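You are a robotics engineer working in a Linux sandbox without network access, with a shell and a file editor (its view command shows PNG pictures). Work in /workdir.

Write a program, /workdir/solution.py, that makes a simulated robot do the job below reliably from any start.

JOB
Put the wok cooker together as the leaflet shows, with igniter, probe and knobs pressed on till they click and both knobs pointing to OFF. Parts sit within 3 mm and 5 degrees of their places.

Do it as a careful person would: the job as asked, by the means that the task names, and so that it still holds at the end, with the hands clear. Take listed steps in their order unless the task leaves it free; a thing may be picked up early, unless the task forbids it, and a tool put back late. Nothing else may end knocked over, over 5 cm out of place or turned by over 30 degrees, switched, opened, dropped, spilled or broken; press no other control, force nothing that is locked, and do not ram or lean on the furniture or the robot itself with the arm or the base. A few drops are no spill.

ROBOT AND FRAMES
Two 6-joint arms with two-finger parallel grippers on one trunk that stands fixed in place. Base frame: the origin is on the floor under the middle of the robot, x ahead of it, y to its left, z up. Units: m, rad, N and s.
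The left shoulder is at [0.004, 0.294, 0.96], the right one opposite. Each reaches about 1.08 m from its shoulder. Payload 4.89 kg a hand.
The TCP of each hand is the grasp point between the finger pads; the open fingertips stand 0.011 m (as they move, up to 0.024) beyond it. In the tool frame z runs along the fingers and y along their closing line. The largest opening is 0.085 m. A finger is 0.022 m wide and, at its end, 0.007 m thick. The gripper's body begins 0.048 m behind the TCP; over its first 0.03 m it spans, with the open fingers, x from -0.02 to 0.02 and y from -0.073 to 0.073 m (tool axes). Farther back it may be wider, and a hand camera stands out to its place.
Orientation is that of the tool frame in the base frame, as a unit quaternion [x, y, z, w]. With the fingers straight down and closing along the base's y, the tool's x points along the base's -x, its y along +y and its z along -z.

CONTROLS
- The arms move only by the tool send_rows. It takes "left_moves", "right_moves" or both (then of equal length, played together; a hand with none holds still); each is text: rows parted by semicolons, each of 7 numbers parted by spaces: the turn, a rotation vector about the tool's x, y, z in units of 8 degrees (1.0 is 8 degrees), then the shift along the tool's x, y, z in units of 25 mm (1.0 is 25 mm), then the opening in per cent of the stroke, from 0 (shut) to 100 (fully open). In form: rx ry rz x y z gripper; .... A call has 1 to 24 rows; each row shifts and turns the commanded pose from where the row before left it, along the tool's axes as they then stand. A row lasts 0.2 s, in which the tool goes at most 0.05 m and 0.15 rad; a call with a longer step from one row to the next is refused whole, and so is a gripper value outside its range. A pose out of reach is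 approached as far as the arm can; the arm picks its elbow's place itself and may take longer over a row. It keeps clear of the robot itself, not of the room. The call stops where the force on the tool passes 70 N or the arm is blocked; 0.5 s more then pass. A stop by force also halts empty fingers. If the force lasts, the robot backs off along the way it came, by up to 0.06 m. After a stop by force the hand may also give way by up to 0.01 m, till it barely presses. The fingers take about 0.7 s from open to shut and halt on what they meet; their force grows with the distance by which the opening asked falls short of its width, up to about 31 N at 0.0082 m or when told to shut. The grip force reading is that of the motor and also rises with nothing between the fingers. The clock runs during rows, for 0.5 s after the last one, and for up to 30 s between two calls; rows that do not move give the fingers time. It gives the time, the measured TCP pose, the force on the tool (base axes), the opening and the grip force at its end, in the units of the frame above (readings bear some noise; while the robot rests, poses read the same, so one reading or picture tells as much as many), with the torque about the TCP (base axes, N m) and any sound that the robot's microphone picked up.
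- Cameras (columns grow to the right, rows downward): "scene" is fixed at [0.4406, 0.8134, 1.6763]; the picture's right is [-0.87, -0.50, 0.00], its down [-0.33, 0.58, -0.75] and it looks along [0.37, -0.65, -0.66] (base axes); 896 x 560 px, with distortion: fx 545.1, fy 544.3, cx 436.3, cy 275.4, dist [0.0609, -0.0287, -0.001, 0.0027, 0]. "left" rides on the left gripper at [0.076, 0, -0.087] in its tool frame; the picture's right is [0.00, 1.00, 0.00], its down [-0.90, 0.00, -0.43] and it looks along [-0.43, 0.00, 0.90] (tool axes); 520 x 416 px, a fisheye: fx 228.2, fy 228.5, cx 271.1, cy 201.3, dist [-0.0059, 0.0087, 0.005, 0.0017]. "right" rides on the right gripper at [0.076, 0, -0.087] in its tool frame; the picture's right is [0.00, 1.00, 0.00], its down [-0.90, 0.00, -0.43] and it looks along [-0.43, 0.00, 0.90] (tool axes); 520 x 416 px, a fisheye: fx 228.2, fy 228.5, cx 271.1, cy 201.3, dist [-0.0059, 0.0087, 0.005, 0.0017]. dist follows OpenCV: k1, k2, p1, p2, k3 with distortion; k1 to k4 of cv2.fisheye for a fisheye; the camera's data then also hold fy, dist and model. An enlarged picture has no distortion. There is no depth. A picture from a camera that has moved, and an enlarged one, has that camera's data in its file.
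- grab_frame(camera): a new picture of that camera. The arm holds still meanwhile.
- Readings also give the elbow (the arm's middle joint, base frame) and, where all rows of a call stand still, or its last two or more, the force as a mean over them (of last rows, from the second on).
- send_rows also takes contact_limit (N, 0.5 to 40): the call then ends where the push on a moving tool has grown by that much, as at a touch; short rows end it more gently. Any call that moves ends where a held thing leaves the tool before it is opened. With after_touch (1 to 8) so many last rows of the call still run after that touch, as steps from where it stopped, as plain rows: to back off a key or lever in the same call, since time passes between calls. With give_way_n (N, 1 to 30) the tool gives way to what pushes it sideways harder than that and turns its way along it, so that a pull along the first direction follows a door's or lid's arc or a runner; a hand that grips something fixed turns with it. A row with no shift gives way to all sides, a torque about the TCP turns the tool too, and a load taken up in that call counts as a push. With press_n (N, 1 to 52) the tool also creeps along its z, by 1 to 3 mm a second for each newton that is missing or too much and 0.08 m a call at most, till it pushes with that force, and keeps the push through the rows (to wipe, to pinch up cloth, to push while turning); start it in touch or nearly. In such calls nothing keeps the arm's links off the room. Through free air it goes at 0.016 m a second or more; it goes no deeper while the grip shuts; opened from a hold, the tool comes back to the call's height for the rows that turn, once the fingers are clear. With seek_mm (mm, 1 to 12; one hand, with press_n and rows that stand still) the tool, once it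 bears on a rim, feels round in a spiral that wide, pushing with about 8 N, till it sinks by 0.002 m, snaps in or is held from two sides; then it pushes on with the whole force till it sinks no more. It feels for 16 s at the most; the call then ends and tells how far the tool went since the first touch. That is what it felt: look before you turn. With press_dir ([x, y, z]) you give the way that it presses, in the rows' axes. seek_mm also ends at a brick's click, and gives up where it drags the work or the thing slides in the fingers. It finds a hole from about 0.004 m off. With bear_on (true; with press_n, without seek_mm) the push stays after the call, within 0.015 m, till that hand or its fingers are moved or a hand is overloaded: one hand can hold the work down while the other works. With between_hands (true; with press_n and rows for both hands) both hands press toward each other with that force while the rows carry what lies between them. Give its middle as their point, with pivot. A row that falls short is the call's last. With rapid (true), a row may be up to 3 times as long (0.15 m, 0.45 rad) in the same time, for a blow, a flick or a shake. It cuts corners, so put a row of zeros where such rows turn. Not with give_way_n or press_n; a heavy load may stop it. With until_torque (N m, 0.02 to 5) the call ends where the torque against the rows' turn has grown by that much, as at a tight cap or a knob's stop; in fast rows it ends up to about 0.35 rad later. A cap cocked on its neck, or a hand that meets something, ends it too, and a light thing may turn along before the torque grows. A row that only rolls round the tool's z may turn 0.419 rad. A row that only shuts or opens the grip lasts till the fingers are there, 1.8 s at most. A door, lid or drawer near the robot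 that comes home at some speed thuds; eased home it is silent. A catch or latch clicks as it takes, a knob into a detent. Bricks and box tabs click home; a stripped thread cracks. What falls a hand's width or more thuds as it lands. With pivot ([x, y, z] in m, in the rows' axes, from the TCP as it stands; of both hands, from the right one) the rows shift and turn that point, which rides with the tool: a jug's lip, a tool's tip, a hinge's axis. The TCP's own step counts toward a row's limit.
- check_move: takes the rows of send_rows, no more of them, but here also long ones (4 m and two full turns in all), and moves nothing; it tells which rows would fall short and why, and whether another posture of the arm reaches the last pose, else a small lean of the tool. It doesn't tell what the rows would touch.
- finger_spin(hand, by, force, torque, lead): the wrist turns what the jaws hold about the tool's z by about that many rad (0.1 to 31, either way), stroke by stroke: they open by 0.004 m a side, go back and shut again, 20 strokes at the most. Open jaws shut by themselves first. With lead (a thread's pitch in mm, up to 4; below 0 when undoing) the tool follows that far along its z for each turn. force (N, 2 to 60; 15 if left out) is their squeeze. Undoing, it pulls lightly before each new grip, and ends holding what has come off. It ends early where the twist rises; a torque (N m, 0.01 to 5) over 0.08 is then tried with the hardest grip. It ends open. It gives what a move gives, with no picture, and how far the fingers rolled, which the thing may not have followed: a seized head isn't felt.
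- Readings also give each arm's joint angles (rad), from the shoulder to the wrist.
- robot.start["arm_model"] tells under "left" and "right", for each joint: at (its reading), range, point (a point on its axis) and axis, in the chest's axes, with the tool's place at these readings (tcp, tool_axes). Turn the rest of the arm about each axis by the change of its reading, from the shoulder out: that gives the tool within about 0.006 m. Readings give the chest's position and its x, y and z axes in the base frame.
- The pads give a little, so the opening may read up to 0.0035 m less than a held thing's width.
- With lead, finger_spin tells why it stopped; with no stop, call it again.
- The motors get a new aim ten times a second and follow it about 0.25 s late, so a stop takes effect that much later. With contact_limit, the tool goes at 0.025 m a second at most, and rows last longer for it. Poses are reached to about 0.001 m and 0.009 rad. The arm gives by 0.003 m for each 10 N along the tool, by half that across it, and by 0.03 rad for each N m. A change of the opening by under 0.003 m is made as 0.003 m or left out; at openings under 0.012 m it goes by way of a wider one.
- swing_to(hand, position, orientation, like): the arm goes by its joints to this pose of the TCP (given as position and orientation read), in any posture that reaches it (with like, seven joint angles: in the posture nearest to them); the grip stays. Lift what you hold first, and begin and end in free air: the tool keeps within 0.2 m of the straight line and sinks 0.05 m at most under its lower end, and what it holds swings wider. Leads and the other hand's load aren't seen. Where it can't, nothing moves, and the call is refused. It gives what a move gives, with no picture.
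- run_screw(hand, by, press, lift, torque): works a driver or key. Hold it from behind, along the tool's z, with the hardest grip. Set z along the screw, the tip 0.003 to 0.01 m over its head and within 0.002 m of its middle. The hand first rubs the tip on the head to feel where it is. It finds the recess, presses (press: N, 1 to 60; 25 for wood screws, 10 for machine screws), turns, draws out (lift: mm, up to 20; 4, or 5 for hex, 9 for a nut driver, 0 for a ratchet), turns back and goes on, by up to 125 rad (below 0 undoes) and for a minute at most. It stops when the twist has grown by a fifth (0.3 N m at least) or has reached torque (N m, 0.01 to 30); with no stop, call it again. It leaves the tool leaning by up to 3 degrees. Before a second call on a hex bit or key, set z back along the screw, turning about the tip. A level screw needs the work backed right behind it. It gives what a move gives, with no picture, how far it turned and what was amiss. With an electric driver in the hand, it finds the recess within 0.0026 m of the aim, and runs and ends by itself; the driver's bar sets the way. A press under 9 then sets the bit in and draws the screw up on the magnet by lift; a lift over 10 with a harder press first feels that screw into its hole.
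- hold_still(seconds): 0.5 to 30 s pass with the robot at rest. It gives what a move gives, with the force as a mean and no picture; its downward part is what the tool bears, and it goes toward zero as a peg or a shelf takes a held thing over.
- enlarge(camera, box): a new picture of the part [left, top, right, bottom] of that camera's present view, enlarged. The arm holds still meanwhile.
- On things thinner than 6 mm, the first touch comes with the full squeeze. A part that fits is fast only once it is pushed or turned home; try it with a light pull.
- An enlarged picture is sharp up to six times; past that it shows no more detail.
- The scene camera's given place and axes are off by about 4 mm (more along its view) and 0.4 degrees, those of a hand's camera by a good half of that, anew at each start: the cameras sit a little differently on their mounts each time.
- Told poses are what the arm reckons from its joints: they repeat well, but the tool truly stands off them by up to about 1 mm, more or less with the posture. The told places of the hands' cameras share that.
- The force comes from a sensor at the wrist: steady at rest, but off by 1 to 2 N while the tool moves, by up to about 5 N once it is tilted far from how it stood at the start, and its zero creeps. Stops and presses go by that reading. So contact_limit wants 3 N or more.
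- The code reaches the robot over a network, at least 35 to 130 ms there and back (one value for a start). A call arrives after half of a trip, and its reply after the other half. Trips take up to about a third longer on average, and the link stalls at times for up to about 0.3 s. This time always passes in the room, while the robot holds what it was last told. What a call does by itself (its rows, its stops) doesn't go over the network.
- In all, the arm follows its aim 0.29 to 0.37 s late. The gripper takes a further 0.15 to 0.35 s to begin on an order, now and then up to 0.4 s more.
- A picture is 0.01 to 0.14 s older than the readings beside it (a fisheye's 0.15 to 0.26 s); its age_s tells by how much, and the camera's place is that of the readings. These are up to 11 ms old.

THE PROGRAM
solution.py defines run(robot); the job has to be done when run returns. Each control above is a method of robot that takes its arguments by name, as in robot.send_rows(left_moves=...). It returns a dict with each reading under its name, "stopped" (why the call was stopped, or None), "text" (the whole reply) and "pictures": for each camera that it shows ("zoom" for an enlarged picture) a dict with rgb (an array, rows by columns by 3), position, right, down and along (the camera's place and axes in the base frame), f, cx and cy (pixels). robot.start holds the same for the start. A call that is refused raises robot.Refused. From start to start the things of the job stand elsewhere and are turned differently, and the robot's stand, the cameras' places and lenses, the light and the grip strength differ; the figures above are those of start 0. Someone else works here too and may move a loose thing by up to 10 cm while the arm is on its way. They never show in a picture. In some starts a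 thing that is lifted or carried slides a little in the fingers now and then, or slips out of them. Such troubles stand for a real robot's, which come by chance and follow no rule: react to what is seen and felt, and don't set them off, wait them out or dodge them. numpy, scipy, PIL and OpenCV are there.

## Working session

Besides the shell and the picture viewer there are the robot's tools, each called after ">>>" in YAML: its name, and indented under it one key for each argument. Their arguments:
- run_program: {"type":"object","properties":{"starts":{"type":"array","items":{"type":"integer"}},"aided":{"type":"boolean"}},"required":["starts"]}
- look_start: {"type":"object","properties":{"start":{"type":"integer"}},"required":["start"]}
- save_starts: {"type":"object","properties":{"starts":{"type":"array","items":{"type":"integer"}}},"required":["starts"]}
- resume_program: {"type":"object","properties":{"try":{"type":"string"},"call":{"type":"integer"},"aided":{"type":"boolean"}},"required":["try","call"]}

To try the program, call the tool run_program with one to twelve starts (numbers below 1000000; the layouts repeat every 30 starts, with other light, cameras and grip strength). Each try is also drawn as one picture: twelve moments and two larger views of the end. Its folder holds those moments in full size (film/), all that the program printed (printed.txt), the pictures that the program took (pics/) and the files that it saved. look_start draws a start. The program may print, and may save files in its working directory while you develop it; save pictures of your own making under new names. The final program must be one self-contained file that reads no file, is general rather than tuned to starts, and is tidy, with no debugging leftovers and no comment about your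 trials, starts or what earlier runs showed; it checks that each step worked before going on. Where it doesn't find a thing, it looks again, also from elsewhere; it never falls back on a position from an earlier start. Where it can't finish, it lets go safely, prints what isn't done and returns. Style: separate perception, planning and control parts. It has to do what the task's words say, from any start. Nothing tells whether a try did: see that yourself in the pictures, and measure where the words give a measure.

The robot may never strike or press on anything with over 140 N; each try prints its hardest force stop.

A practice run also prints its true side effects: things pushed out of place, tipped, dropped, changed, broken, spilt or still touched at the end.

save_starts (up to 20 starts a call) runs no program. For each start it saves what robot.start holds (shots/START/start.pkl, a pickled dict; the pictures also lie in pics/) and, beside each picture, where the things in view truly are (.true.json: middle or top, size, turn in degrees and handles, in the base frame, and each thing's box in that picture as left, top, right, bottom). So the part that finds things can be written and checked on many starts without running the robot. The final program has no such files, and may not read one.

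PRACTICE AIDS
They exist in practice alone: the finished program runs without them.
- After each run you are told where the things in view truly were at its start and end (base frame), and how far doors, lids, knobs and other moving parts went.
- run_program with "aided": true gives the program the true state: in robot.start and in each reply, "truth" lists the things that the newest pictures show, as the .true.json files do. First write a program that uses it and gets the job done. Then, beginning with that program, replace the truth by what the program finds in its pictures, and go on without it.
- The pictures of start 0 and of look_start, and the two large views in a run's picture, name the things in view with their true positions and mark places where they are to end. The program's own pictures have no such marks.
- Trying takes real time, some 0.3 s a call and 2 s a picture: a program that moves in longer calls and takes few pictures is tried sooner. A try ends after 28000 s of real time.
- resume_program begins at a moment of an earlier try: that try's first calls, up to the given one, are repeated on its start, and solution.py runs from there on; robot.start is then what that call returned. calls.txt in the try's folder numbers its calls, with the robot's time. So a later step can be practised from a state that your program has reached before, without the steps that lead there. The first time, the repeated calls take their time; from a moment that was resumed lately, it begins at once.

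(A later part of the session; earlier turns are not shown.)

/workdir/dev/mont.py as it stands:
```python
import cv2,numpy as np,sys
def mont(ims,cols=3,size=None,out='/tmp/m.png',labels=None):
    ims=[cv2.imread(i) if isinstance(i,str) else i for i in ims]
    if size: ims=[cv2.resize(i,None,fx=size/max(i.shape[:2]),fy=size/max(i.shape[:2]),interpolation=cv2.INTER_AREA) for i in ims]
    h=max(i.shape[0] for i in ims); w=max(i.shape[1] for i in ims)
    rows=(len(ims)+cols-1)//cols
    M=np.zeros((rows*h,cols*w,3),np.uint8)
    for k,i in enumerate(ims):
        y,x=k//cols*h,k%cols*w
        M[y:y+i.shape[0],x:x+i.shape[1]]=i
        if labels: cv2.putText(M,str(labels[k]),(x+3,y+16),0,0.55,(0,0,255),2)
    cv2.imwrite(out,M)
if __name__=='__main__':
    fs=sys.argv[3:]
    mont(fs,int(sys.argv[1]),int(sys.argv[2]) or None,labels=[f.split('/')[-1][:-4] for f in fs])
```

```bash
cd /workdir; cat src/35_scene.py; cat dev/env.py
```

```text
# ======================================================================================
# Perception: the scene and the search for things in it
# ======================================================================================

BOARD_HEIGHT = 12 * MM
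BOARDS = [Shape([block(-width / 2, width / 2, length, -12, 0, drawn=[2, 3])])
          for width, length in ((239, 359), (209, 339))]
COOKER_SPOTS = ((brass, [(0, 0, 30)]), (brass, [(STEM_X, STEM_Y, 9)]), (brass, [(STEM_X, -STEM_Y, 9)]),
                (copper, [(0, -PIN_Y, STEP_Z)]))
COOKER_TOP = ((pale, [(x, y, 0) for x in (-165, -125, -20, 20) for y in (-90, -65, 65, 90)] + [(-150, 0, 0)] * 4),)


@dataclass(eq=False)
class Part:
    kind: Kind
    pose: np.ndarray
    seat: object = None  # where it has been fitted

    @property
    def middle(self):
        return apply(self.pose, self.kind.shape.middle)


class Scene:
    """What is known of the cooker, the drying boards and the parts."""

    def __init__(self, cooker):
        self.cooker = cooker
        self.counter = cooker[2, 3] - COOKER_HEIGHT
        self.boards = {}  # shape -> pose
        self.parts = []

    @property
    def middle(self):
        return apply(self.cooker, COOKER.middle * [1, 1, 0])

    def fixtures(self):
        return [(COOKER, self.cooker), *self.boards.items()]

    def things(self, *left_out):
        return self.fixtures() + [(p.kind.shape, p.pose) for p in self.parts if p not in left_out]

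    def distance(self, points, things, far=0.02):
        """Distance from the points to the counter and the things; it is exact up to far."""
        distance = points[:, 2] - self.counter
        for shape, T in things:
            low, high = shape.bounds
            corners = apply(T, lattice(*zip(low, high)).reshape(-1, 3))
            near = np.flatnonzero(points[:, 2] < corners[:, 2].max() + far)
            near = near[np.all(np.abs(points[near, :2] - corners[:, :2].mean(0))
                               < np.ptp(corners[:, :2], axis=0) / 2 + far, axis=1)]
            if len(near):
                distance[near] = np.minimum(distance[near], shape.distance(apply(inverse(T), points[near])))
        return distance


def spot_match(spots, poses, views, slack):
    """How well coloured spots show in the views, for each of the poses; they may be off by slack (m)."""
    return np.mean([view.likeness(colour, slack)[view.cells(apply(poses, np.array(points) * MM))].mean(1)
                    for colour, points in spots for view in views], axis=0)


def poses_from(rotations, positions):
    poses = np.zeros((len(positions), 4, 4))
    poses[:, :3, :3], poses[:, :3, 3], poses[:, 3, 3] = rotations, positions, 1
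    return poses


def distinct(shape, poses, scores, count, apart, is_round=False):
    """Indices of the best poses of which no two put the shape in nearly the same place."""
    marks = shape.middle + shape.radius * np.array([UP, -UP] if is_round else [UP, -UP, EX, -EX]) * 0.7
    order = np.argsort(-scores)[:4000]
    places, chosen = apply(poses[order], marks), []
    while len(order) and len(chosen) < count:
        chosen.append(order[0])
        keep = np.linalg.norm(places - places[0], axis=2).max(1) > apart
        order, places = order[keep], places[keep]
    return chosen


def find_cooker(view, heights):
    """The best fit of the cooker in a view: its brass boss and stems suggest poses, and its edges decide."""
    size = max(int(5 * MM * view.f / view.distance), 2)
    solid = cv2.erode(view.likeness(brass), np.ones((size, size), np.uint8)) * view.clear
    blobs = cv2.connectedComponentsWithStats(np.uint8(solid > 0.5))[3][1:80]
    rays = np.column_stack([(blobs - view.centre) / view.f, np.ones(len(blobs))]) @ view.camera[:3, :3].T
    yaws = turn(np.arange(0, 360, 1.5)[:, None] * DEG * UP)
    poses = [poses_from(yaws, np.tile(view.eye + ray * (z + 25 * MM - view.eye[2]) / ray[2] - 25 * MM * UP, (240, 1)))
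             for ray in rays if ray[2] < -0.2 for z in heights]
    if not poses:
        return None
    poses = np.concatenate(poses)
    scores = spot_match(COOKER_SPOTS, poses, [view], 2.5 * MM) + spot_match(COOKER_SPOTS, poses, [view], 6 * MM)
    scores *= spot_match(COOKER_TOP, poses, [view], 0) ** 2
    fits = [fit_pose(COOKER, poses[i], [view], np.array([10, 6, 4, 2, 1.5]) * MM, (0.02, (0.002, 0.002, 0.1)))
            for i in distinct(COOKER, poses, scores, 6, 0.012)]
    return max(fits, key=lambda fit: fit.support)


def overhead(view, image, low, high, z, cell):
    """An image of a view laid onto a level plane, indexed by x and y; also where it is seen."""
    points = lattice(np.arange(low[0], high[0], cell), np.arange(low[1], high[1], cell), [z])[:, :, 0]
    pixels = view.project(points)[0]
    return view.sample(image, pixels), view.shows(pixels)


def find_board(scene, views, low, high):
    """Shape and fit of the green board that fills most of the region."""
    z, cell = scene.counter + BOARD_HEIGHT, 2 * MM
    maps, seen = zip(*(overhead(view, view.likeness(green), low, high, z, cell) for view in views))
    mask = np.sum(np.multiply(maps, seen), 0) > 0.6 * np.maximum(np.sum(seen, 0), 1)
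    mask = cv2.morphologyEx(np.uint8(mask), cv2.MORPH_OPEN, np.ones((4, 4), np.uint8))
    labels, count = ndimage.label(ndimage.binary_dilation(mask, iterations=12))
    if not count:
        return None
    cells = np.argwhere(mask & (labels == 1 + np.argmax(np.bincount(labels.ravel())[1:])))
    centre, size, angle = cv2.minAreaRect(np.float32(cells))
    T = pose(turn(UP * (angle + 90 * (size[0] > size[1])) * DEG), [*(low[:2] + np.array(centre) * cell), z])
    fits = [(shape, fit_pose(shape, T, views, np.array([10, 5, 3]) * MM, ((0.02, 0.02, 1e-4), (1e-4, 1e-4, 0.1)),
                             blockers=[(COOKER, scene.cooker)], colour=green, density=160)) for shape in BOARDS]
    return max(fits, key=lambda item: item[1].contour)


class Hull:
    """How surely each cell of a region is filled with a colour: every view that sees it has to show that colour."""

    CELL = 2.5 * MM

    def __init__(self, scene, views, colour, low, high):
        self.low = np.array([low[0], low[1], scene.counter])
        grid = lattice(*(np.arange(a, b, self.CELL, dtype=np.float32) for a, b in zip(self.low, high)))
        self.values = np.zeros(grid.shape[:3], np.float32)
        points, live = grid.reshape(-1, 3), np.arange(grid[..., 0].size)
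        total, least, seen = np.zeros(len(live)), np.ones(len(live)), np.zeros(len(live))
        to_cooker = inverse(scene.cooker)
        for view in views:
            pixels = view.cells(points[live])
            value, shown = view.likeness(colour)[pixels], view.clear[pixels] > 0
            local = apply(to_cooker, points[live])
            enter, leave = COOKER.solids[0].crossing(local, apply(to_cooker, view.eye) - local)
            shown &= (enter > leave) | (leave < 0)
            cells = live[shown]
            total[cells] += value[shown]
            least[cells] = np.minimum(least[cells], value[shown])
            seen[cells] += 1
            live = live[seen[live] - total[live] < 1.8]
        mean = total[live] / np.maximum(seen[live], 1)
        self.values.flat[live] = (0.35 * least[live] + 0.65 * mean ** 3) * (seen[live] >= min(2, len(views)))
        self.values[[0, -1]] = self.values[:, [0, -1]] = self.values[:, :, [0, -1]] = 0
        for shape, T in scene.things():
            self.erase(shape, T)

    def erase(self, shape, T):
        cells = np.argwhere(self.values > 0)
        cells = cells[np.linalg.norm(self.low + cells * self.CELL - apply(T, shape.middle), axis=1) < shape.radius + 0.01]
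        inside = shape.distance(apply(inverse(T), self.low + cells * self.CELL)) < (0 if shape in BOARDS else 2.5 * MM)
        self.values[tuple(cells[inside].T)] = 0

    def at(self, points):
        index = np.clip(((points - self.low) / self.CELL + 0.5).astype(np.intp), 0, np.array(self.values.shape) - 1)
        return self.values[index[..., 0], index[..., 1], index[..., 2]]

    def match(self, shape, poses, probes=None):
        inside, around = (points[:probes] for points in probe_points(shape))
        return self.at(apply(poses, inside)).mean(1) - 0.8 * self.at(apply(poses, around)).mean(1)


@lru_cache(None)
def probe_points(shape):
    """Points spread through a shape's inside, and through a shell around it."""
    low, high = shape.bounds
    points = lattice(*(spaced(a - 8 * MM, b + 8 * MM, 1.5 * MM) for a, b in zip(low, high))).reshape(-1, 3)
    distance = shape.distance(points)

    def spread(points, count):
        chosen, gap = [len(points) // 2], np.full(len(points), np.inf)
        while len(chosen) < count:
            gap = np.minimum(gap, np.linalg.norm(points - points[chosen[-1]], axis=1))
            chosen.append(np.argmax(gap))
        return points[chosen]

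    return spread(points[distance < -1.4 * MM], 60), spread(points[np.abs(distance - 5.5 * MM) < 1.5 * MM], 90)


def edge_match(shape, poses, views, blur):
    """How well the shape's creases lie along picture edges, for each of many poses; self-hiding is ignored."""
    creases = shape.creases(2 * MM)
    picked = np.random.default_rng(0).permutation(len(creases[0]))[:72]
    points, tangents, a, b, convex = (column[picked] for column in creases)
    total, count = np.zeros(len(poses)), np.zeros(len(poses))
    for view in views:
        to_camera = np.float32(inverse(view.camera) @ poses)
        eyes = -np.einsum("nij,ni->nj", to_camera[:, :3, :3], to_camera[:, :3, 3])
        front_a, front_b = (eyes @ n.T > np.sum(n * points, 1) for n in (a, b))
        facing = np.where(convex, front_a | front_b, front_a & front_b)
        p = to_camera[:, :3, :3] @ np.float32(points.T) + to_camera[:, :3, 3:]
        t = to_camera[:, :3, :3] @ np.float32(tangents.T)
        x, y = p[:, 0] / p[:, 2], p[:, 1] / p[:, 2]
        along = (t[:, 0] - x * t[:, 2]) - 1j * (t[:, 1] - y * t[:, 2])
        u, v = (np.clip(c * view.f + view.centre[k] + 0.5, 0, view.size[k] - 1).astype(np.int32)
                for k, c in enumerate((x, y)))
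        facing &= view.clear[v, u] > 0
        total -= np.sum((view.edge_field(blur)[v, u] * along * along).real / (np.abs(along) ** 2 + 0.05) * facing, 1)
        count += facing.sum(1)
    return total / np.maximum(count, 20 * len(views))


def climb(shape, T, score, random):
    """A better pose near T by random steps that shrink."""
    for size in (1, 1, 0.7, 0.5, 0.35):
        steps = random.normal(size=(60, 6)) * size * np.repeat([2.2 * MM, min(3.5 * MM / shape.radius, 0.15)], 3)
        steps[0] = 0
        rotations = turn(steps[:, 3:]) @ T[:3, :3]
        poses = poses_from(rotations, apply(T, shape.middle) + steps[:, :3] - rotations @ shape.middle)
        T = poses[np.argmax(score(poses))]
    return T


def unrest(scene, kind, T, left_out=()):
    """How far (m) the part is from resting: sunk in, hovering, or leaning past the places that bear it."""
    skin = apply(T, kind.shape.skin(3 * MM if kind.shape.radius < 0.04 else 5 * MM))
    gaps = scene.distance(skin, scene.things(*left_out))
    bearing = cv2.convexHull(np.float32(skin[gaps < max(gaps.min(), 0) + 0.1 * kind.shape.radius, :2]))
    overhang = -cv2.pointPolygonTest(bearing, tuple(apply(T, probe_points(kind.shape)[0].mean(0))[:2]), True)
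    return max(abs(gaps.min()) - 2.5 * MM, 0) + max(overhang - 1.5 * MM, 0)


def levelled(kind, T):
    """The nearest pose in which the part's axis is upright or, for one that may lie on its side, level."""
    axis = T[:3, 2]
    lying = ON_SIDE in kind.rests and abs(axis[2]) < 0.7
    return turned_about(T, turn_onto(axis, unit(axis * [1, 1, 0]) if lying else UP), apply(T, kind.shape.middle))


def fit_part(kind, T, views, scene, reaches=(4, 2.5, 1.2), spread=(0.01, 0.25), left_out=(), **options):
    middle = apply(T, kind.shape.middle)
    blockers = [(shape, place) for shape, place in scene.things(*left_out) if shape not in BOARDS
                and np.linalg.norm(apply(place, shape.middle) - middle) < shape.radius + kind.shape.radius + 0.03]
    return fit_pose(kind.shape, T, views, np.array(reaches) * MM, spread, blockers=blockers, colour=kind.colour,
                    **options)


class Search:
    """Finds parts in a region from several views of it."""

    ENOUGH = 1.0  # the least merit of a find

    def __init__(self, scene, views, low, high, levels):
        self.scene, self.views, self.low, self.high, self.levels = scene, views, low, high, levels
        self.hulls = {}
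        self.random = np.random.default_rng(0)

    def hull(self, colour):
        if colour not in self.hulls:
            top = [*self.high[:2], max(self.levels) + (0.075 if colour is black else 0.045)]
            self.hulls[colour] = Hull(self.scene, self.views, colour, self.low, top)
        return self.hulls[colour]

    def colour_match(self, kind, poses, slack=1.5 * MM, probes=None):
        match = 0.5 if kind.colour is None else self.hull(kind.colour).match(kind.shape, poses, probes)
        if kind.spots:
            match = match + spot_match(kind.spots, poses, self.views, slack) - 0.6
        return match

    def looks(self, kind, poses, blur):
        edges = 0 if kind.shape is PLUG else 1  # a plug shows hardly any creases
        return np.concatenate([self.colour_match(kind, batch, blur)
                               + (edges and edge_match(kind.shape, batch, self.views, blur))
                               for batch in np.array_split(poses, len(poses) // 3000 + 1)])

    def resting_poses(self, kind, budget):
        """Poses in which the part would rest on one of the levels, with its inside in its colour if it has one."""
        if kind.colour is None:
            axes = (np.arange(a + 0.6 * kind.shape.radius, b, 5 * MM) for a, b in zip(self.low[:2], self.high[:2]))
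            return poses_from(np.eye(3), lattice(*axes, self.levels).reshape(-1, 3))
        hull, inside = self.hull(kind.colour), probe_points(kind.shape)[0][:6]
        anchors = self.low[:2] + np.argwhere(hull.values[::2, ::2].max(2) > 0.2) * 2 * hull.CELL
        found = [np.zeros((0, 4, 4))]
        for rest, level in itertools.product(kind.rests, self.levels):
            R = turn(np.array(rest) * DEG)
            height = level - (kind.shape.skin(4 * MM) @ R[2]).min()
            count = 1 if kind.round and not any(rest) else 40 if kind.shape.radius > 0.04 else 18
            for yawed in turn(np.outer(np.arange(count), UP) * 2 * np.pi / count) @ R:
                offsets = inside @ yawed.T
                positions = np.column_stack([anchors - offsets[0, :2], np.full(len(anchors), height)])
                positions = positions[hull.at(positions + offsets[0]) > 0.1]
                poses = poses_from(yawed, positions[hull.at(positions[:, None] + offsets).mean(1) > 0.18])
                if len(poses):
                    found.append(poses[np.argsort(-self.colour_match(kind, poses, 4 * MM, 20))[:budget // count]])
        return np.concatenate(found)

    def candidates(self, kind, count, budget):
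        poses = self.resting_poses(kind, budget)
        if not len(poses):
            return []
        apart = min(0.35 * kind.shape.radius, 0.015)
        chosen = distinct(kind.shape, poses, self.looks(kind, poses, 3 * MM), 10 + 10 * count, apart, kind.round)
        poses = np.array([climb(kind.shape, poses[i], lambda p: self.looks(kind, p, 1.5 * MM), self.random)
                          for i in chosen])
        chosen = distinct(kind.shape, poses, self.looks(kind, poses, 1.5 * MM), 2 + 2 * count, apart / 2, kind.round)
        return [(kind, fit_part(kind, poses[i], self.views, self.scene)) for i in chosen]

    def merit(self, kind, fit):
        return (fit.contour + float(np.squeeze(self.colour_match(kind, fit.pose[None])))
                - min(40 * unrest(self.scene, kind, fit.pose), 0.6))

    def polished(self, kind, fit):
        """The best of a fit and its rivals: level, and for the plugs end for end."""
        flat = levelled(kind, fit.pose)
        starts = [flat] if angle_between(flat[:3, 2], fit.pose[:3, 2]) < 45 * DEG else []
        if kind.shape is PLUG:
            about = apply(flat, 10 * MM * UP)
            starts += [turned_about(flat, turn(UP * yaw * DEG), about) for yaw in (20, -20, 180, 160, 200)]
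        rivals = [fit_part(kind, T, self.views, self.scene, spread=(0.01, (1e-3, 1e-3, 0.3))) for T in starts]
        margin = 0.15 if kind.shape is PLUG else 0.02
        return max(rivals + [fit], key=lambda rival: self.merit(kind, rival) - margin * (rival is fit))

    def find(self, wanted):
        """Add as many of the wanted kinds to the scene as can be found; gives the new parts."""
        wanted, found = list(wanted), []
        for budget in (1600, 8000):
            pool = [item for kind in dict.fromkeys(wanted) for item in self.candidates(kind, wanted.count(kind), budget)]
            while pool:
                merits = [self.merit(*item) for item in pool]
                kind, fit = pool.pop(int(np.argmax(merits)))
                if max(merits) < self.ENOUGH - 0.35:
                    break
                fit = self.polished(kind, fit)
                if self.merit(kind, fit) >= self.ENOUGH:
                    found.append(Part(kind, fit.pose))
                    found[-1].info = self.merit(kind, fit), fit  #DEV
                    self.scene.parts.append(found[-1])
                    wanted.remove(kind)
                    for hull in self.hulls.values():
                        hull.erase(kind.shape, fit.pose)
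                    pool = [item for item in pool if item[0] in wanted]
        return found


"""load all src files + helpers for offline work"""
import sys,pickle,glob,time,json; sys.path.insert(0,'/workdir/dev')
from mont import mont
for _f in sorted(glob.glob('/workdir/src/*.py')): exec(compile(open(_f).read(),_f,'exec'))
np.set_printoptions(linewidth=200,suppress=True)
def campose(p):
    R=np.stack([p['right'],p['down'],p['along']],1); u,_,v=np.linalg.svd(R); return pose(u@v,p['position'])
def overlay(shape,T,view,step=0.0015,col=(0,0,255),im=None):
    if im is None: im=np.ascontiguousarray(view.rgb[...,::-1])
    i,P,t,o,c=visible_edges(shape,T,view,step)
    for u in view.project(P)[0]: cv2.circle(im,(int(u[0]*16),int(u[1]*16)),10,col,-1,cv2.LINE_AA,4)
    return im
gam=lambda a,g=0.65:np.uint8(255*(a/255.)**g)
SURVEY=(4,5,6,7,10,11,13,14,17,20,25,27)
def survey(s):
    L=pickle.load(open(f'/workdir/runs/007_start{s}/log.pkl','rb'))
    mount={L[i]['side']:calibrate_mount(L[i]['pic'],inverse(L[i]['T'])@campose(L[i]['pic'])) for i in (1,10)}
    told={L[i]['side']:inverse(L[i]['T'])@campose(L[i]['pic']) for i in (1,10)}
    V=[]
    for l in L:
        tool=campose(l['pic'])@inverse(told[l['side']])
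        V.append(View(l['pic'],tool@mount[l['side']],(tool,STROKE),0.4))
    seen={}
    for l in L:
        for t in l.get('truth') or []:
            if 'centre' in t: seen[(t['name'],tuple(t['centre']))]=t
    return V,list(seen.values())
```

```bash
cd /workdir; cat solution.py; cat dev/base0.py; cat dev/t_detect.py
```

```text
import numpy as np, cv2, pickle, time
from scipy.spatial.transform import Rotation as Rot
def unit(v):
    v=np.asarray(v,float); return v/np.linalg.norm(v)
def pose(R=np.eye(3),p=(0,0,0)):
    T=np.eye(4); T[:3,:3]=R; T[:3,3]=p; return T
def rv(v): return Rot.from_rotvec(v).as_matrix()
DOWN=np.diag([-1.,1,-1])
CAM=np.array([0.076,0,-0.087])
class Arm:
    def __init__(s,robot,side):
        s.r=robot; s.side=side; s.take(robot.start); s.grip=100
    def take(s,r):
        s.last=r
        if s.side+'_position' in r:
            s.T=pose(Rot.from_quat(r[s.side+'_orientation']).as_matrix(),r[s.side+'_position'])
    def rows(s,path,grip=None,**kw):
        if grip is not None: s.grip=grip
        T=s.T; rows=[]
        for G in path:
            D=np.linalg.inv(T)@G
            w=Rot.from_matrix(D[:3,:3]).as_rotvec()
            n=int(max(1,np.ceil(np.linalg.norm(w)/0.14),np.ceil(np.linalg.norm(D[:3,3])/kw.get('step',0.045))))
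            P=np.eye(4)
            for i in range(1,n+1):
                Q=pose(rv(w*i/n),D[:3,3]*i/n); d=np.linalg.inv(P)@Q; P=Q
                rows.append(' '.join('%.4f'%x for x in [*Rot.from_matrix(d[:3,:3]).as_rotvec()/np.radians(8),*d[:3,3]/0.025,s.grip]))
            T=G
        kw.pop('step',None)
        return rows,kw
    def go(s,*path,grip=None,**kw):
        rows,kw=s.rows(path,grip,**kw)
        for i in range(0,len(rows),24):
            r=s.r.send_rows(**{s.side+'_moves':';'.join(rows[i:i+24])},**kw); s.take(r)
            if r['stopped']: print('STOPPED',r['stopped']); break
        return r
    def look_pose(s,target,dist,R,off=0):
        a=np.radians(25.4-off); d=R@np.array([-np.sin(a),0,np.cos(a)])
        return pose(R,np.array(target)-dist*d-R@CAM)
    def zoom(s,box):
        r=s.r.enlarge(camera=s.side,box=[int(b) for b in box]); return r['pictures']['zoom']
def ik(side,T):
    s=1 if side=='left' else -1
    B=np.array([0.06,0.42*s,0.96]); z=T[:3,2]; W=T[:3,3]-0.242*z-B
    rho=np.hypot(W[0],W[1]); psi=np.arctan2(W[1],W[0])+s*np.arcsin(0.134/rho)
    u=np.array([np.cos(psi),np.sin(psi),0]); n=np.array([-u[1],u[0],0])
    dl=np.arcsin(s*z@n); phi=np.arctan2(-z@u,-z[2])
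    e=np.cos(phi)*u-np.sin(phi)*np.array([0,0,1.])
    r=W@u-0.1*np.cos(phi); h=W[2]+0.1*np.sin(phi)
    c=(r*r+h*h-0.425**2-0.392**2)/(2*0.425*0.392)
    if abs(c)>1: return None
    q3=np.arccos(c); q1=np.arctan2(r,h)-np.arctan2(0.392*np.sin(q3),0.425+0.392*c)
    x=T[:3,0]; q6=-s*np.arctan2(np.cross(-e,x)@z,-e@x)
    return np.array([-s*psi,q1,0,q3,q1+q3-phi,np.pi/2+dl,q6])
def ori(az,tilt,roll=0):
    return rv([0,0,np.radians(az)])@rv([0,-np.radians(tilt),0])@DOWN@rv([0,0,np.radians(roll)])
def proj(p,X):
    d=np.asarray(X)-p['position']; z=d@p['along']
    return np.stack([p['f']*(d@p['right'])/z+p['cx'],p['f']*(d@p['down'])/z+p['cy']],-1)
def fish(T,X):
    d=(np.asarray(X)-T[:3,3])@T[:3,:3]-CAM
    a=np.radians(25.4)
    x=d@[0,1,0]; y=d@[-np.cos(a),0,-np.sin(a)]; z=d@[-np.sin(a),0,np.cos(a)]
    r=np.hypot(x,y)+1e-9; th=np.arctan2(r,z)
    return np.array([271.1+228.2*th*x/r,201.3+228.5*th*y/r]),np.linalg.norm(d)
def zoom_at(A,X,rad):
    c,d=fish(A.T,X); h=228*rad/d
    return A.zoom([max(0,c[0]-h),max(0,c[1]-h),min(520,c[0]+h),min(416,c[1]+h)])
def aim(A,X,az,el,dist,off,roll0=None):
    best=None
    for de in range(0,50,5):
      for da in ((0,) if el>=88 and de==0 else (0,-15,15,-30,30)):
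        d=np.array([np.cos(np.radians(el))*np.cos(np.radians(az+da)),np.cos(np.radians(el))*np.sin(np.radians(az+da)),-np.sin(np.radians(el))])
        d=unit(d+np.array([np.tan(np.radians(de)),0,0]))
        for roll in (range(-165,166,15) if roll0 is None else [roll0]):
            ax=np.cross([0,0,-1],d); n=np.linalg.norm(ax)
            R=(rv(ax/n*np.arcsin(min(n,1))) if n>1e-6 else np.eye(3))@DOWN@rv([0,0,np.radians(roll)])@rv([0,np.radians(25.4-off),0])
            G=A.look_pose(X,dist,R,off); q=ik(A.side,G)
            if q is None or q[3]<0.35 or abs(q[6])>2.8 or G[2,3]<1.04 or not 0.3<q[5]<2.84: continue
            c=de+abs(da)*0.3+abs(roll)*0.03
            if best is None or c<best[0]: best=(c,G)
    return None if best is None else best[1]
def run(robot):
    L=Arm(robot,'left'); R=Arm(robot,'right'); log=[]; errs=[]
    th={}
    b=[t for t in robot.start['truth'] if t['name']=='wok cooker body'][0] if isinstance(robot.start['truth'],list) else None
    if b is None:
        print(robot.start['truth']); return
    c=np.array(b['centre'])-[0.012*np.sign(-b['yaw']),0,0]; bur=c+[0.035*np.sign(-b['yaw']),0,0]; bur[2]=0.97
    def snap(A,name,G,box=None,X=None,rad=None):
        if G is None: print('none',name); return
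        A.go(G); A.take(robot.hold_still(seconds=0.5)); errs.append(A.T[:3,3]-G[:3,3]); Tm=A.T.copy(); A.T=G.copy()
        if box is None:
            cc,d=fish(G,X); h=228*np.arctan(rad/d); box=[max(0,cc[0]-h),max(0,cc[1]-h),min(520,cc[0]+h),min(416,cc[1]+h)]
        r=robot.enlarge(camera=A.side,box=[int(v) for v in box])
        log.append(dict(name=name,side=A.side,T=Tm,pic=r['pictures']['zoom'],truth=r.get('truth')))
    def pads(A):
        r=robot.enlarge(camera=A.side,box=[150,190,392,330]); log.append(dict(name='pads',side=A.side,T=A.T.copy(),pic=r['pictures']['zoom'],opening=A.last[A.side+'_opening']))
    snap(L,'over',pose(ori(-10,15),[0.62,0.2,1.27]),[121,40,421,260]); pads(L)
    snap(L,'body',aim(L,bur,-10,65,0.3,15),X=bur,rad=0.17)
    lb=c+[-0.08,0.33,0]; lb[2]=0.91
    for az,el in ((0,90),(-70,60),(0,55)):
        snap(L,'left',aim(L,lb,az,el,0.4,18),X=lb,rad=0.23)
    L.go(pose(DOWN,[0.45,0.45,1.25]))
    rb=c+[-0.09,-0.32,0]; rb[2]=0.92
    for az,el in ((0,90),(70,58),(0,50),(-70,58)):
        snap(R,'right',aim(R,rb,az,el,0.4,18),X=rb,rad=0.24)
    pads(R)
    pickle.dump(log,open('log.pkl','wb'))
    print(np.abs(np.array(errs)*1000).round(1).max(1))
import numpy as np, cv2, pickle, time
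from scipy.spatial.transform import Rotation as Rot
def unit(v):
    v=np.asarray(v,float); return v/np.linalg.norm(v)
def pose(R=np.eye(3),p=(0,0,0)):
    T=np.eye(4); T[:3,:3]=R; T[:3,3]=p; return T
def rv(v): return Rot.from_rotvec(v).as_matrix()
DOWN=np.diag([-1.,1,-1])
CAM=np.array([0.076,0,-0.087])
class Arm:
    def __init__(s,robot,side):
        s.r=robot; s.side=side; s.take(robot.start); s.grip=100
    def take(s,r):
        s.last=r
        if s.side+'_position' in r:
            s.T=pose(Rot.from_quat(r[s.side+'_orientation']).as_matrix(),r[s.side+'_position'])
    def rows(s,path,grip=None,**kw):
        if grip is not None: s.grip=grip
        T=s.T; rows=[]
        for G in path:
            D=np.linalg.inv(T)@G
            w=Rot.from_matrix(D[:3,:3]).as_rotvec()
            n=int(max(1,np.ceil(np.linalg.norm(w)/0.14),np.ceil(np.linalg.norm(D[:3,3])/kw.get('step',0.045))))
            P=np.eye(4)
            for i in range(1,n+1):
                Q=pose(rv(w*i/n),D[:3,3]*i/n); d=np.linalg.inv(P)@Q; P=Q
                rows.append(' '.join('%.4f'%x for x in [*Rot.from_matrix(d[:3,:3]).as_rotvec()/np.radians(8),*d[:3,3]/0.025,s.grip]))
            T=G
        kw.pop('step',None)
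        return rows,kw
    def go(s,*path,grip=None,**kw):
        rows,kw=s.rows(path,grip,**kw)
        for i in range(0,len(rows),24):
            r=s.r.send_rows(**{s.side+'_moves':';'.join(rows[i:i+24])},**kw); s.take(r)
            if r['stopped']: print('STOPPED',r['stopped']); break
        return r
    def look_pose(s,target,dist,R,off=0):
        a=np.radians(25.4-off); d=R@np.array([-np.sin(a),0,np.cos(a)])
        return pose(R,np.array(target)-dist*d-R@CAM)
    def zoom(s,box):
        r=s.r.enlarge(camera=s.side,box=[int(b) for b in box]); return r['pictures']['zoom']
def ik(side,T):
    s=1 if side=='left' else -1
    B=np.array([0.06,0.42*s,0.96]); z=T[:3,2]; W=T[:3,3]-0.242*z-B
    rho=np.hypot(W[0],W[1]); psi=np.arctan2(W[1],W[0])+s*np.arcsin(0.134/rho)
    u=np.array([np.cos(psi),np.sin(psi),0]); n=np.array([-u[1],u[0],0])
    dl=np.arcsin(s*z@n); phi=np.arctan2(-z@u,-z[2])
    e=np.cos(phi)*u-np.sin(phi)*np.array([0,0,1.])
    r=W@u-0.1*np.cos(phi); h=W[2]+0.1*np.sin(phi)
    c=(r*r+h*h-0.425**2-0.392**2)/(2*0.425*0.392)
    if abs(c)>1: return None
    q3=np.arccos(c); q1=np.arctan2(r,h)-np.arctan2(0.392*np.sin(q3),0.425+0.392*c)
    x=T[:3,0]; q6=-s*np.arctan2(np.cross(-e,x)@z,-e@x)
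    return np.array([-s*psi,q1,0,q3,q1+q3-phi,np.pi/2+dl,q6])
def ori(az,tilt,roll=0):
    return rv([0,0,np.radians(az)])@rv([0,-np.radians(tilt),0])@DOWN@rv([0,0,np.radians(roll)])
def proj(p,X):
    d=np.asarray(X)-p['position']; z=d@p['along']
    return np.stack([p['f']*(d@p['right'])/z+p['cx'],p['f']*(d@p['down'])/z+p['cy']],-1)
def fish(T,X):
    d=(np.asarray(X)-T[:3,3])@T[:3,:3]-CAM
    a=np.radians(25.4)
    x=d@[0,1,0]; y=d@[-np.cos(a),0,-np.sin(a)]; z=d@[-np.sin(a),0,np.cos(a)]
    r=np.hypot(x,y)+1e-9; th=np.arctan2(r,z)
    return np.array([271.1+228.2*th*x/r,201.3+228.5*th*y/r]),np.linalg.norm(d)
def zoom_at(A,X,rad):
    c,d=fish(A.T,X); h=228*rad/d
    return A.zoom([max(0,c[0]-h),max(0,c[1]-h),min(520,c[0]+h),min(416,c[1]+h)])
exec(open('/workdir/dev/env.py').read())
NAMES={'igniter':IGNITER,'probe':PROBE,'bowl':DRIP_BOWL,'brass':SMALL_CROWN,'grey':LARGE_CROWN,'cap':FLAME_CAP,'flame ring':FLAME_RING,'support':FINGER,'knob':GAS_KNOB}
def report(kind,found,tr,verbose):
    out=[]
    for p,m,f in found:
        c=[t for t in tr if any(k in t['name'] and v is kind for k,v in NAMES.items())]
        if not c: out.append(f'{kind.name}?'); continue
        t=min(c,key=lambda t:np.linalg.norm(t['centre']-p.middle)); e=np.linalg.norm(t['centre']-p.middle)*1000
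        tilt=np.degrees(np.arccos(p.pose[2,2])); bad=e>4 or abs(tilt-t['tilt'])>8
        if kind is GAS_KNOB and t['tilt']<5: bad|=abs((np.degrees(np.arctan2(p.pose[1,0],p.pose[0,0]))-t['yaw']-90+180)%360-180)>8
        out.append(f"{kind.name.split()[-1][:4]} {m:.2f}"+(f" !!e{e:.0f} t{tilt:.0f}/{t['tilt']} c{f.contour:.2f}" if bad else ''))
    return out
if __name__=='__main__':
  ims=[]; scenes={}
  for s in ([int(a) for a in sys.argv[1:]] or SURVEY):
    V,tr=survey(s); t0=time.time()
    f=find_cooker(V[0],(.94,.96,.98)); f2=fit_pose(COOKER,f.pose,[V[0],V[2]],(.006,.003,.002,.001),(0.02,(0.002,0.002,0.1)))
    sc=Scene(f2.pose); out=[f'{s}: ck {f.support:.2f} z{f2.pose[2,3]:.4f}']; c=sc.middle
    for idx,y0,y1,kinds in (([3,4,5],.1,.58,[(DRIP_BOWL,1),(LARGE_CROWN,1),(SMALL_CROWN,1),(PROBE,1),(IGNITER,1)]),([6,7,8,9],-.62,-.1,[(FLAME_RING,1),(FINGER,4),(GAS_KNOB,2),(FLAME_CAP,1)])):
        vs=[V[i] for i in idx]; low=c+[-.28,y0,0]; high=c+[.2,y1,0]; high[2]=sc.counter+.085
        sh,bf=find_board(sc,vs,low,high); sc.boards[sh]=bf.pose; out.append(f'board{BOARDS.index(sh)} {bf.contour:.2f}')
        S=Search(sc,vs,low,high,(sc.counter,sc.counter+BOARD_HEIGHT)); S.ENOUGH=0.8
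        F=S.find([k for k,n in kinds for _ in range(n)])
        for kind,n in kinds:
            r=report(kind,[(p,*p.info) for p in F if p.kind is kind],tr,0); out+=r+[f'!!MISSING {kind.name}']*(n-len(r))
        im=gam(vs[1].rgb[...,::-1]).copy()
        for shp,T in sc.things(): overlay(shp,T,vs[1],.004,im=im)
        ims.append(im)
    print(' | '.join(out),f'{time.time()-t0:.0f}s',flush=True)
  mont(ims[:6],3,500)
```

View /workdir/start0/pics/000_scene.png

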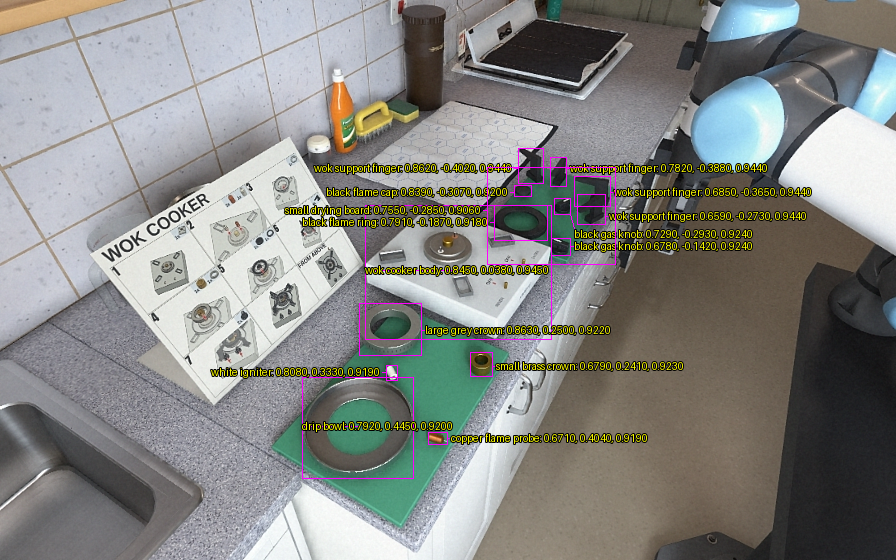

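```bash
cd /workdir; ls shots/4 shots/4/pics; python3 - <<'E'
import json,glob
for s in (4,11):
    for t in json.load(open(glob.glob(f'shots/{s}/pics/*scene*.true.json')[0])) if 1 else []:
        print({k:v for k,v in t.items() if k!='box'} if isinstance(t,dict) else t)
    break
E
```

```text
shots/4:
pics
start.pkl

shots/4/pics:
000_left.json
000_left.png
000_left.true.json
000_right.json
000_right.png
000_right.true.json
000_scene.json
000_scene.png
000_scene.true.json
time_s
things
```

```bash
cd /workdir; ls runs/007_start4; cat runs/007_start4/calls.txt | head -20; ls runs/006_start0; head -c 1500 runs/003_start0/printed.txt
```

```text
calls.txt
film
film.png
log.pkl
pics
printed.txt
solution.py
1 1.5 s send_rows
2 2.6 s hold_still
3 2.8 s enlarge
4 2.9 s enlarge
5 5.6 s send_rows
6 6.7 s hold_still
7 6.8 s enlarge
8 10.2 s send_rows
9 11.3 s hold_still
10 11.4 s enlarge
11 13.2 s send_rows
12 14.4 s hold_still
13 14.5 s enlarge
14 17.2 s send_rows
15 18.3 s hold_still
16 18.5 s enlarge
17 20.0 s send_rows
18 22.7 s send_rows
19 23.8 s hold_still
20 24.0 s enlarge
calls.txt
film
film.png
log.pkl
pics
printed.txt
solution.py
{'position': array([0.4406, 0.8134, 1.6763]), 'right': array([-0.8673, -0.4979,  0.    ]), 'down': array([-0.3304,  0.5756, -0.748 ]), 'along': array([ 0.3724, -0.6487, -0.6637]), 'f': 1099.1, 'cx': 848.6, 'cy': 292.0, 'age_s': 0.076, 'rgb': (563, 896, 3)} None
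{'position': array([0.4406, 0.8134, 1.6763]), 'right': array([-0.8673, -0.4979,  0.    ]), 'down': array([-0.3304,  0.5756, -0.748 ]), 'along': array([ 0.3724, -0.6487, -0.6637]), 'f': 4414.3, 'cx': 2740.9, 'cy': 284.1, 'age_s': 0.077, 'rgb': (563, 896, 3)} None
{'position': array([0.4406, 0.8134, 1.6763]), 'right': array([-0.8673, -0.4979,  0.    ]), 'down': array([-0.3304,  0.5756, -0.748 ]), 'along': array([ 0.3724, -0.6487, -0.6637]), 'f': 3424.2, 'cx': 1735.3, 'cy': 533.9, 'age_s': 0.077, 'rgb': (563, 896, 3)} None
{'position': array([0.4406, 0.8134, 1.6763]), 'right': array([-0.8673, -0.4979,  0.    ]), 'down': array([-0.3304,  0.5756, -0.748 ]), 'along': array([ 0.3724, -0.6487, -0.6637]), 'f': 3424.2, 'cx': 1332.0, 'cy': 846.9, 'age_s': 0.088, 'rgb': (563, 896, 3)} None
{'position': array([0.4406, 0.8134, 1.6763]), 'right': array([-0.8673, -0.4979,  0.    ]), 'down': array([-0.3304,  0.5756, -0.748 ]), 'along': array([ 0.3724, -0.6487, -0.6637]), 'f': 3854.8, 'cx': 2105.5, 'cy': -33.0, 'age_s': 0.088, 'rgb': (563, 896, 3)} None
{'position': array([0.4406, 0.8134, 1.6763]), 'right': array([-0.8673, -0.4979,  0.    ]), 'down': array([-0.3304,  0.5756, -0.748 ]), 'along': array([ 0.3724, -0.6487, -0.6637]), 'f': 3
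```

```bash
cd /workdir; python3 - <<'E'
import json,glob
for t in json.load(open('shots/11/pics/000_scene.true.json'))['things']:
    print({k:v for k,v in t.items() if k not in('box',)})
E
cat runs/007_start4/calls.txt | tail -3
```

```text
{'name': 'wok cooker body', 'centre': [0.778, 0.183, 0.945], 'size': [0.25, 0.324, 0.091], 'yaw': 93.0, 'tilt': 0, 'foot_top_z': [0.9, 0.991]}
{'name': 'drip bowl', 'centre': [0.742, 0.595, 0.92], 'size': [0.172, 0.172, 0.016], 'yaw': -90.0, 'tilt': 0, 'foot_top_z': [0.912, 0.928]}
{'name': 'large grey crown', 'centre': [0.768, 0.407, 0.922], 'size': [0.114, 0.114, 0.02], 'yaw': -90.0, 'tilt': 0, 'foot_top_z': [0.912, 0.932]}
{'name': 'small brass crown', 'centre': [0.591, 0.601, 0.919], 'size': [0.038, 0.038, 0.022], 'yaw': -29.0, 'tilt': 32, 'foot_top_z': [0.897, 0.942]}
{'name': 'black flame ring', 'centre': [0.741, -0.037, 0.918], 'size': [0.123, 0.123, 0.012], 'yaw': -90.0, 'tilt': 0, 'foot_top_z': [0.912, 0.924]}
{'name': 'black flame cap', 'centre': [0.644, -0.153, 0.92], 'size': [0.039, 0.039, 0.016], 'yaw': -65.0, 'tilt': 0, 'foot_top_z': [0.912, 0.928]}
{'name': 'wok support finger', 'centre': [0.783, -0.364, 0.909], 'size': [0.088, 0.02, 0.064], 'yaw': 167.0, 'tilt': 95, 'foot_top_z': [0.896, 0.921]}
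{'name': 'wok support finger', 'centre': [0.732, -0.238, 0.944], 'size': [0.088, 0.02, 0.064], 'yaw': -90.0, 'tilt': 0, 'foot_top_z': [0.912, 0.976]}
{'name': 'wok support finger', 'centre': [0.679, -0.271, 0.944], 'size': [0.088, 0.02, 0.064], 'yaw': -70.0, 'tilt': 0, 'foot_top_z': [0.912, 0.976]}
{'name': 'wok support finger', 'centre': [0.612, -0.274, 0.944], 'size': [0.088, 0.02, 0.064], 'yaw': -70.0, 'tilt': 0, 'foot_top_z': [0.912, 0.976]}
{'name': 'white igniter', 'centre': [0.658, 0.404, 0.919], 'size': [0.014, 0.014, 0.028], 'yaw': 13.0, 'tilt': 90, 'foot_top_z': [0.912, 0.926]}
{'name': 'copper flame probe', 'centre': [0.833, 0.485, 0.919], 'size': [0.014, 0.014, 0.028], 'yaw': 104.0, 'tilt': 90, 'foot_top_z': [0.912, 0.926]}
{'name': 'black gas knob', 'centre': [0.589, -0.047, 0.919], 'size': [0.038, 0.038, 0.024], 'yaw': -109.0, 'tilt': 28, 'foot_top_z': [0.897, 0.942]}
{'name': 'black gas knob', 'centre': [0.734, -0.156, 0.924], 'size': [0.038, 0.038, 0.024], 'yaw': -29.0, 'tilt': 0, 'foot_top_z': [0.912, 0.936]}
28 34.2 s hold_still
29 34.3 s enlarge
30 34.4 s enlarge
```

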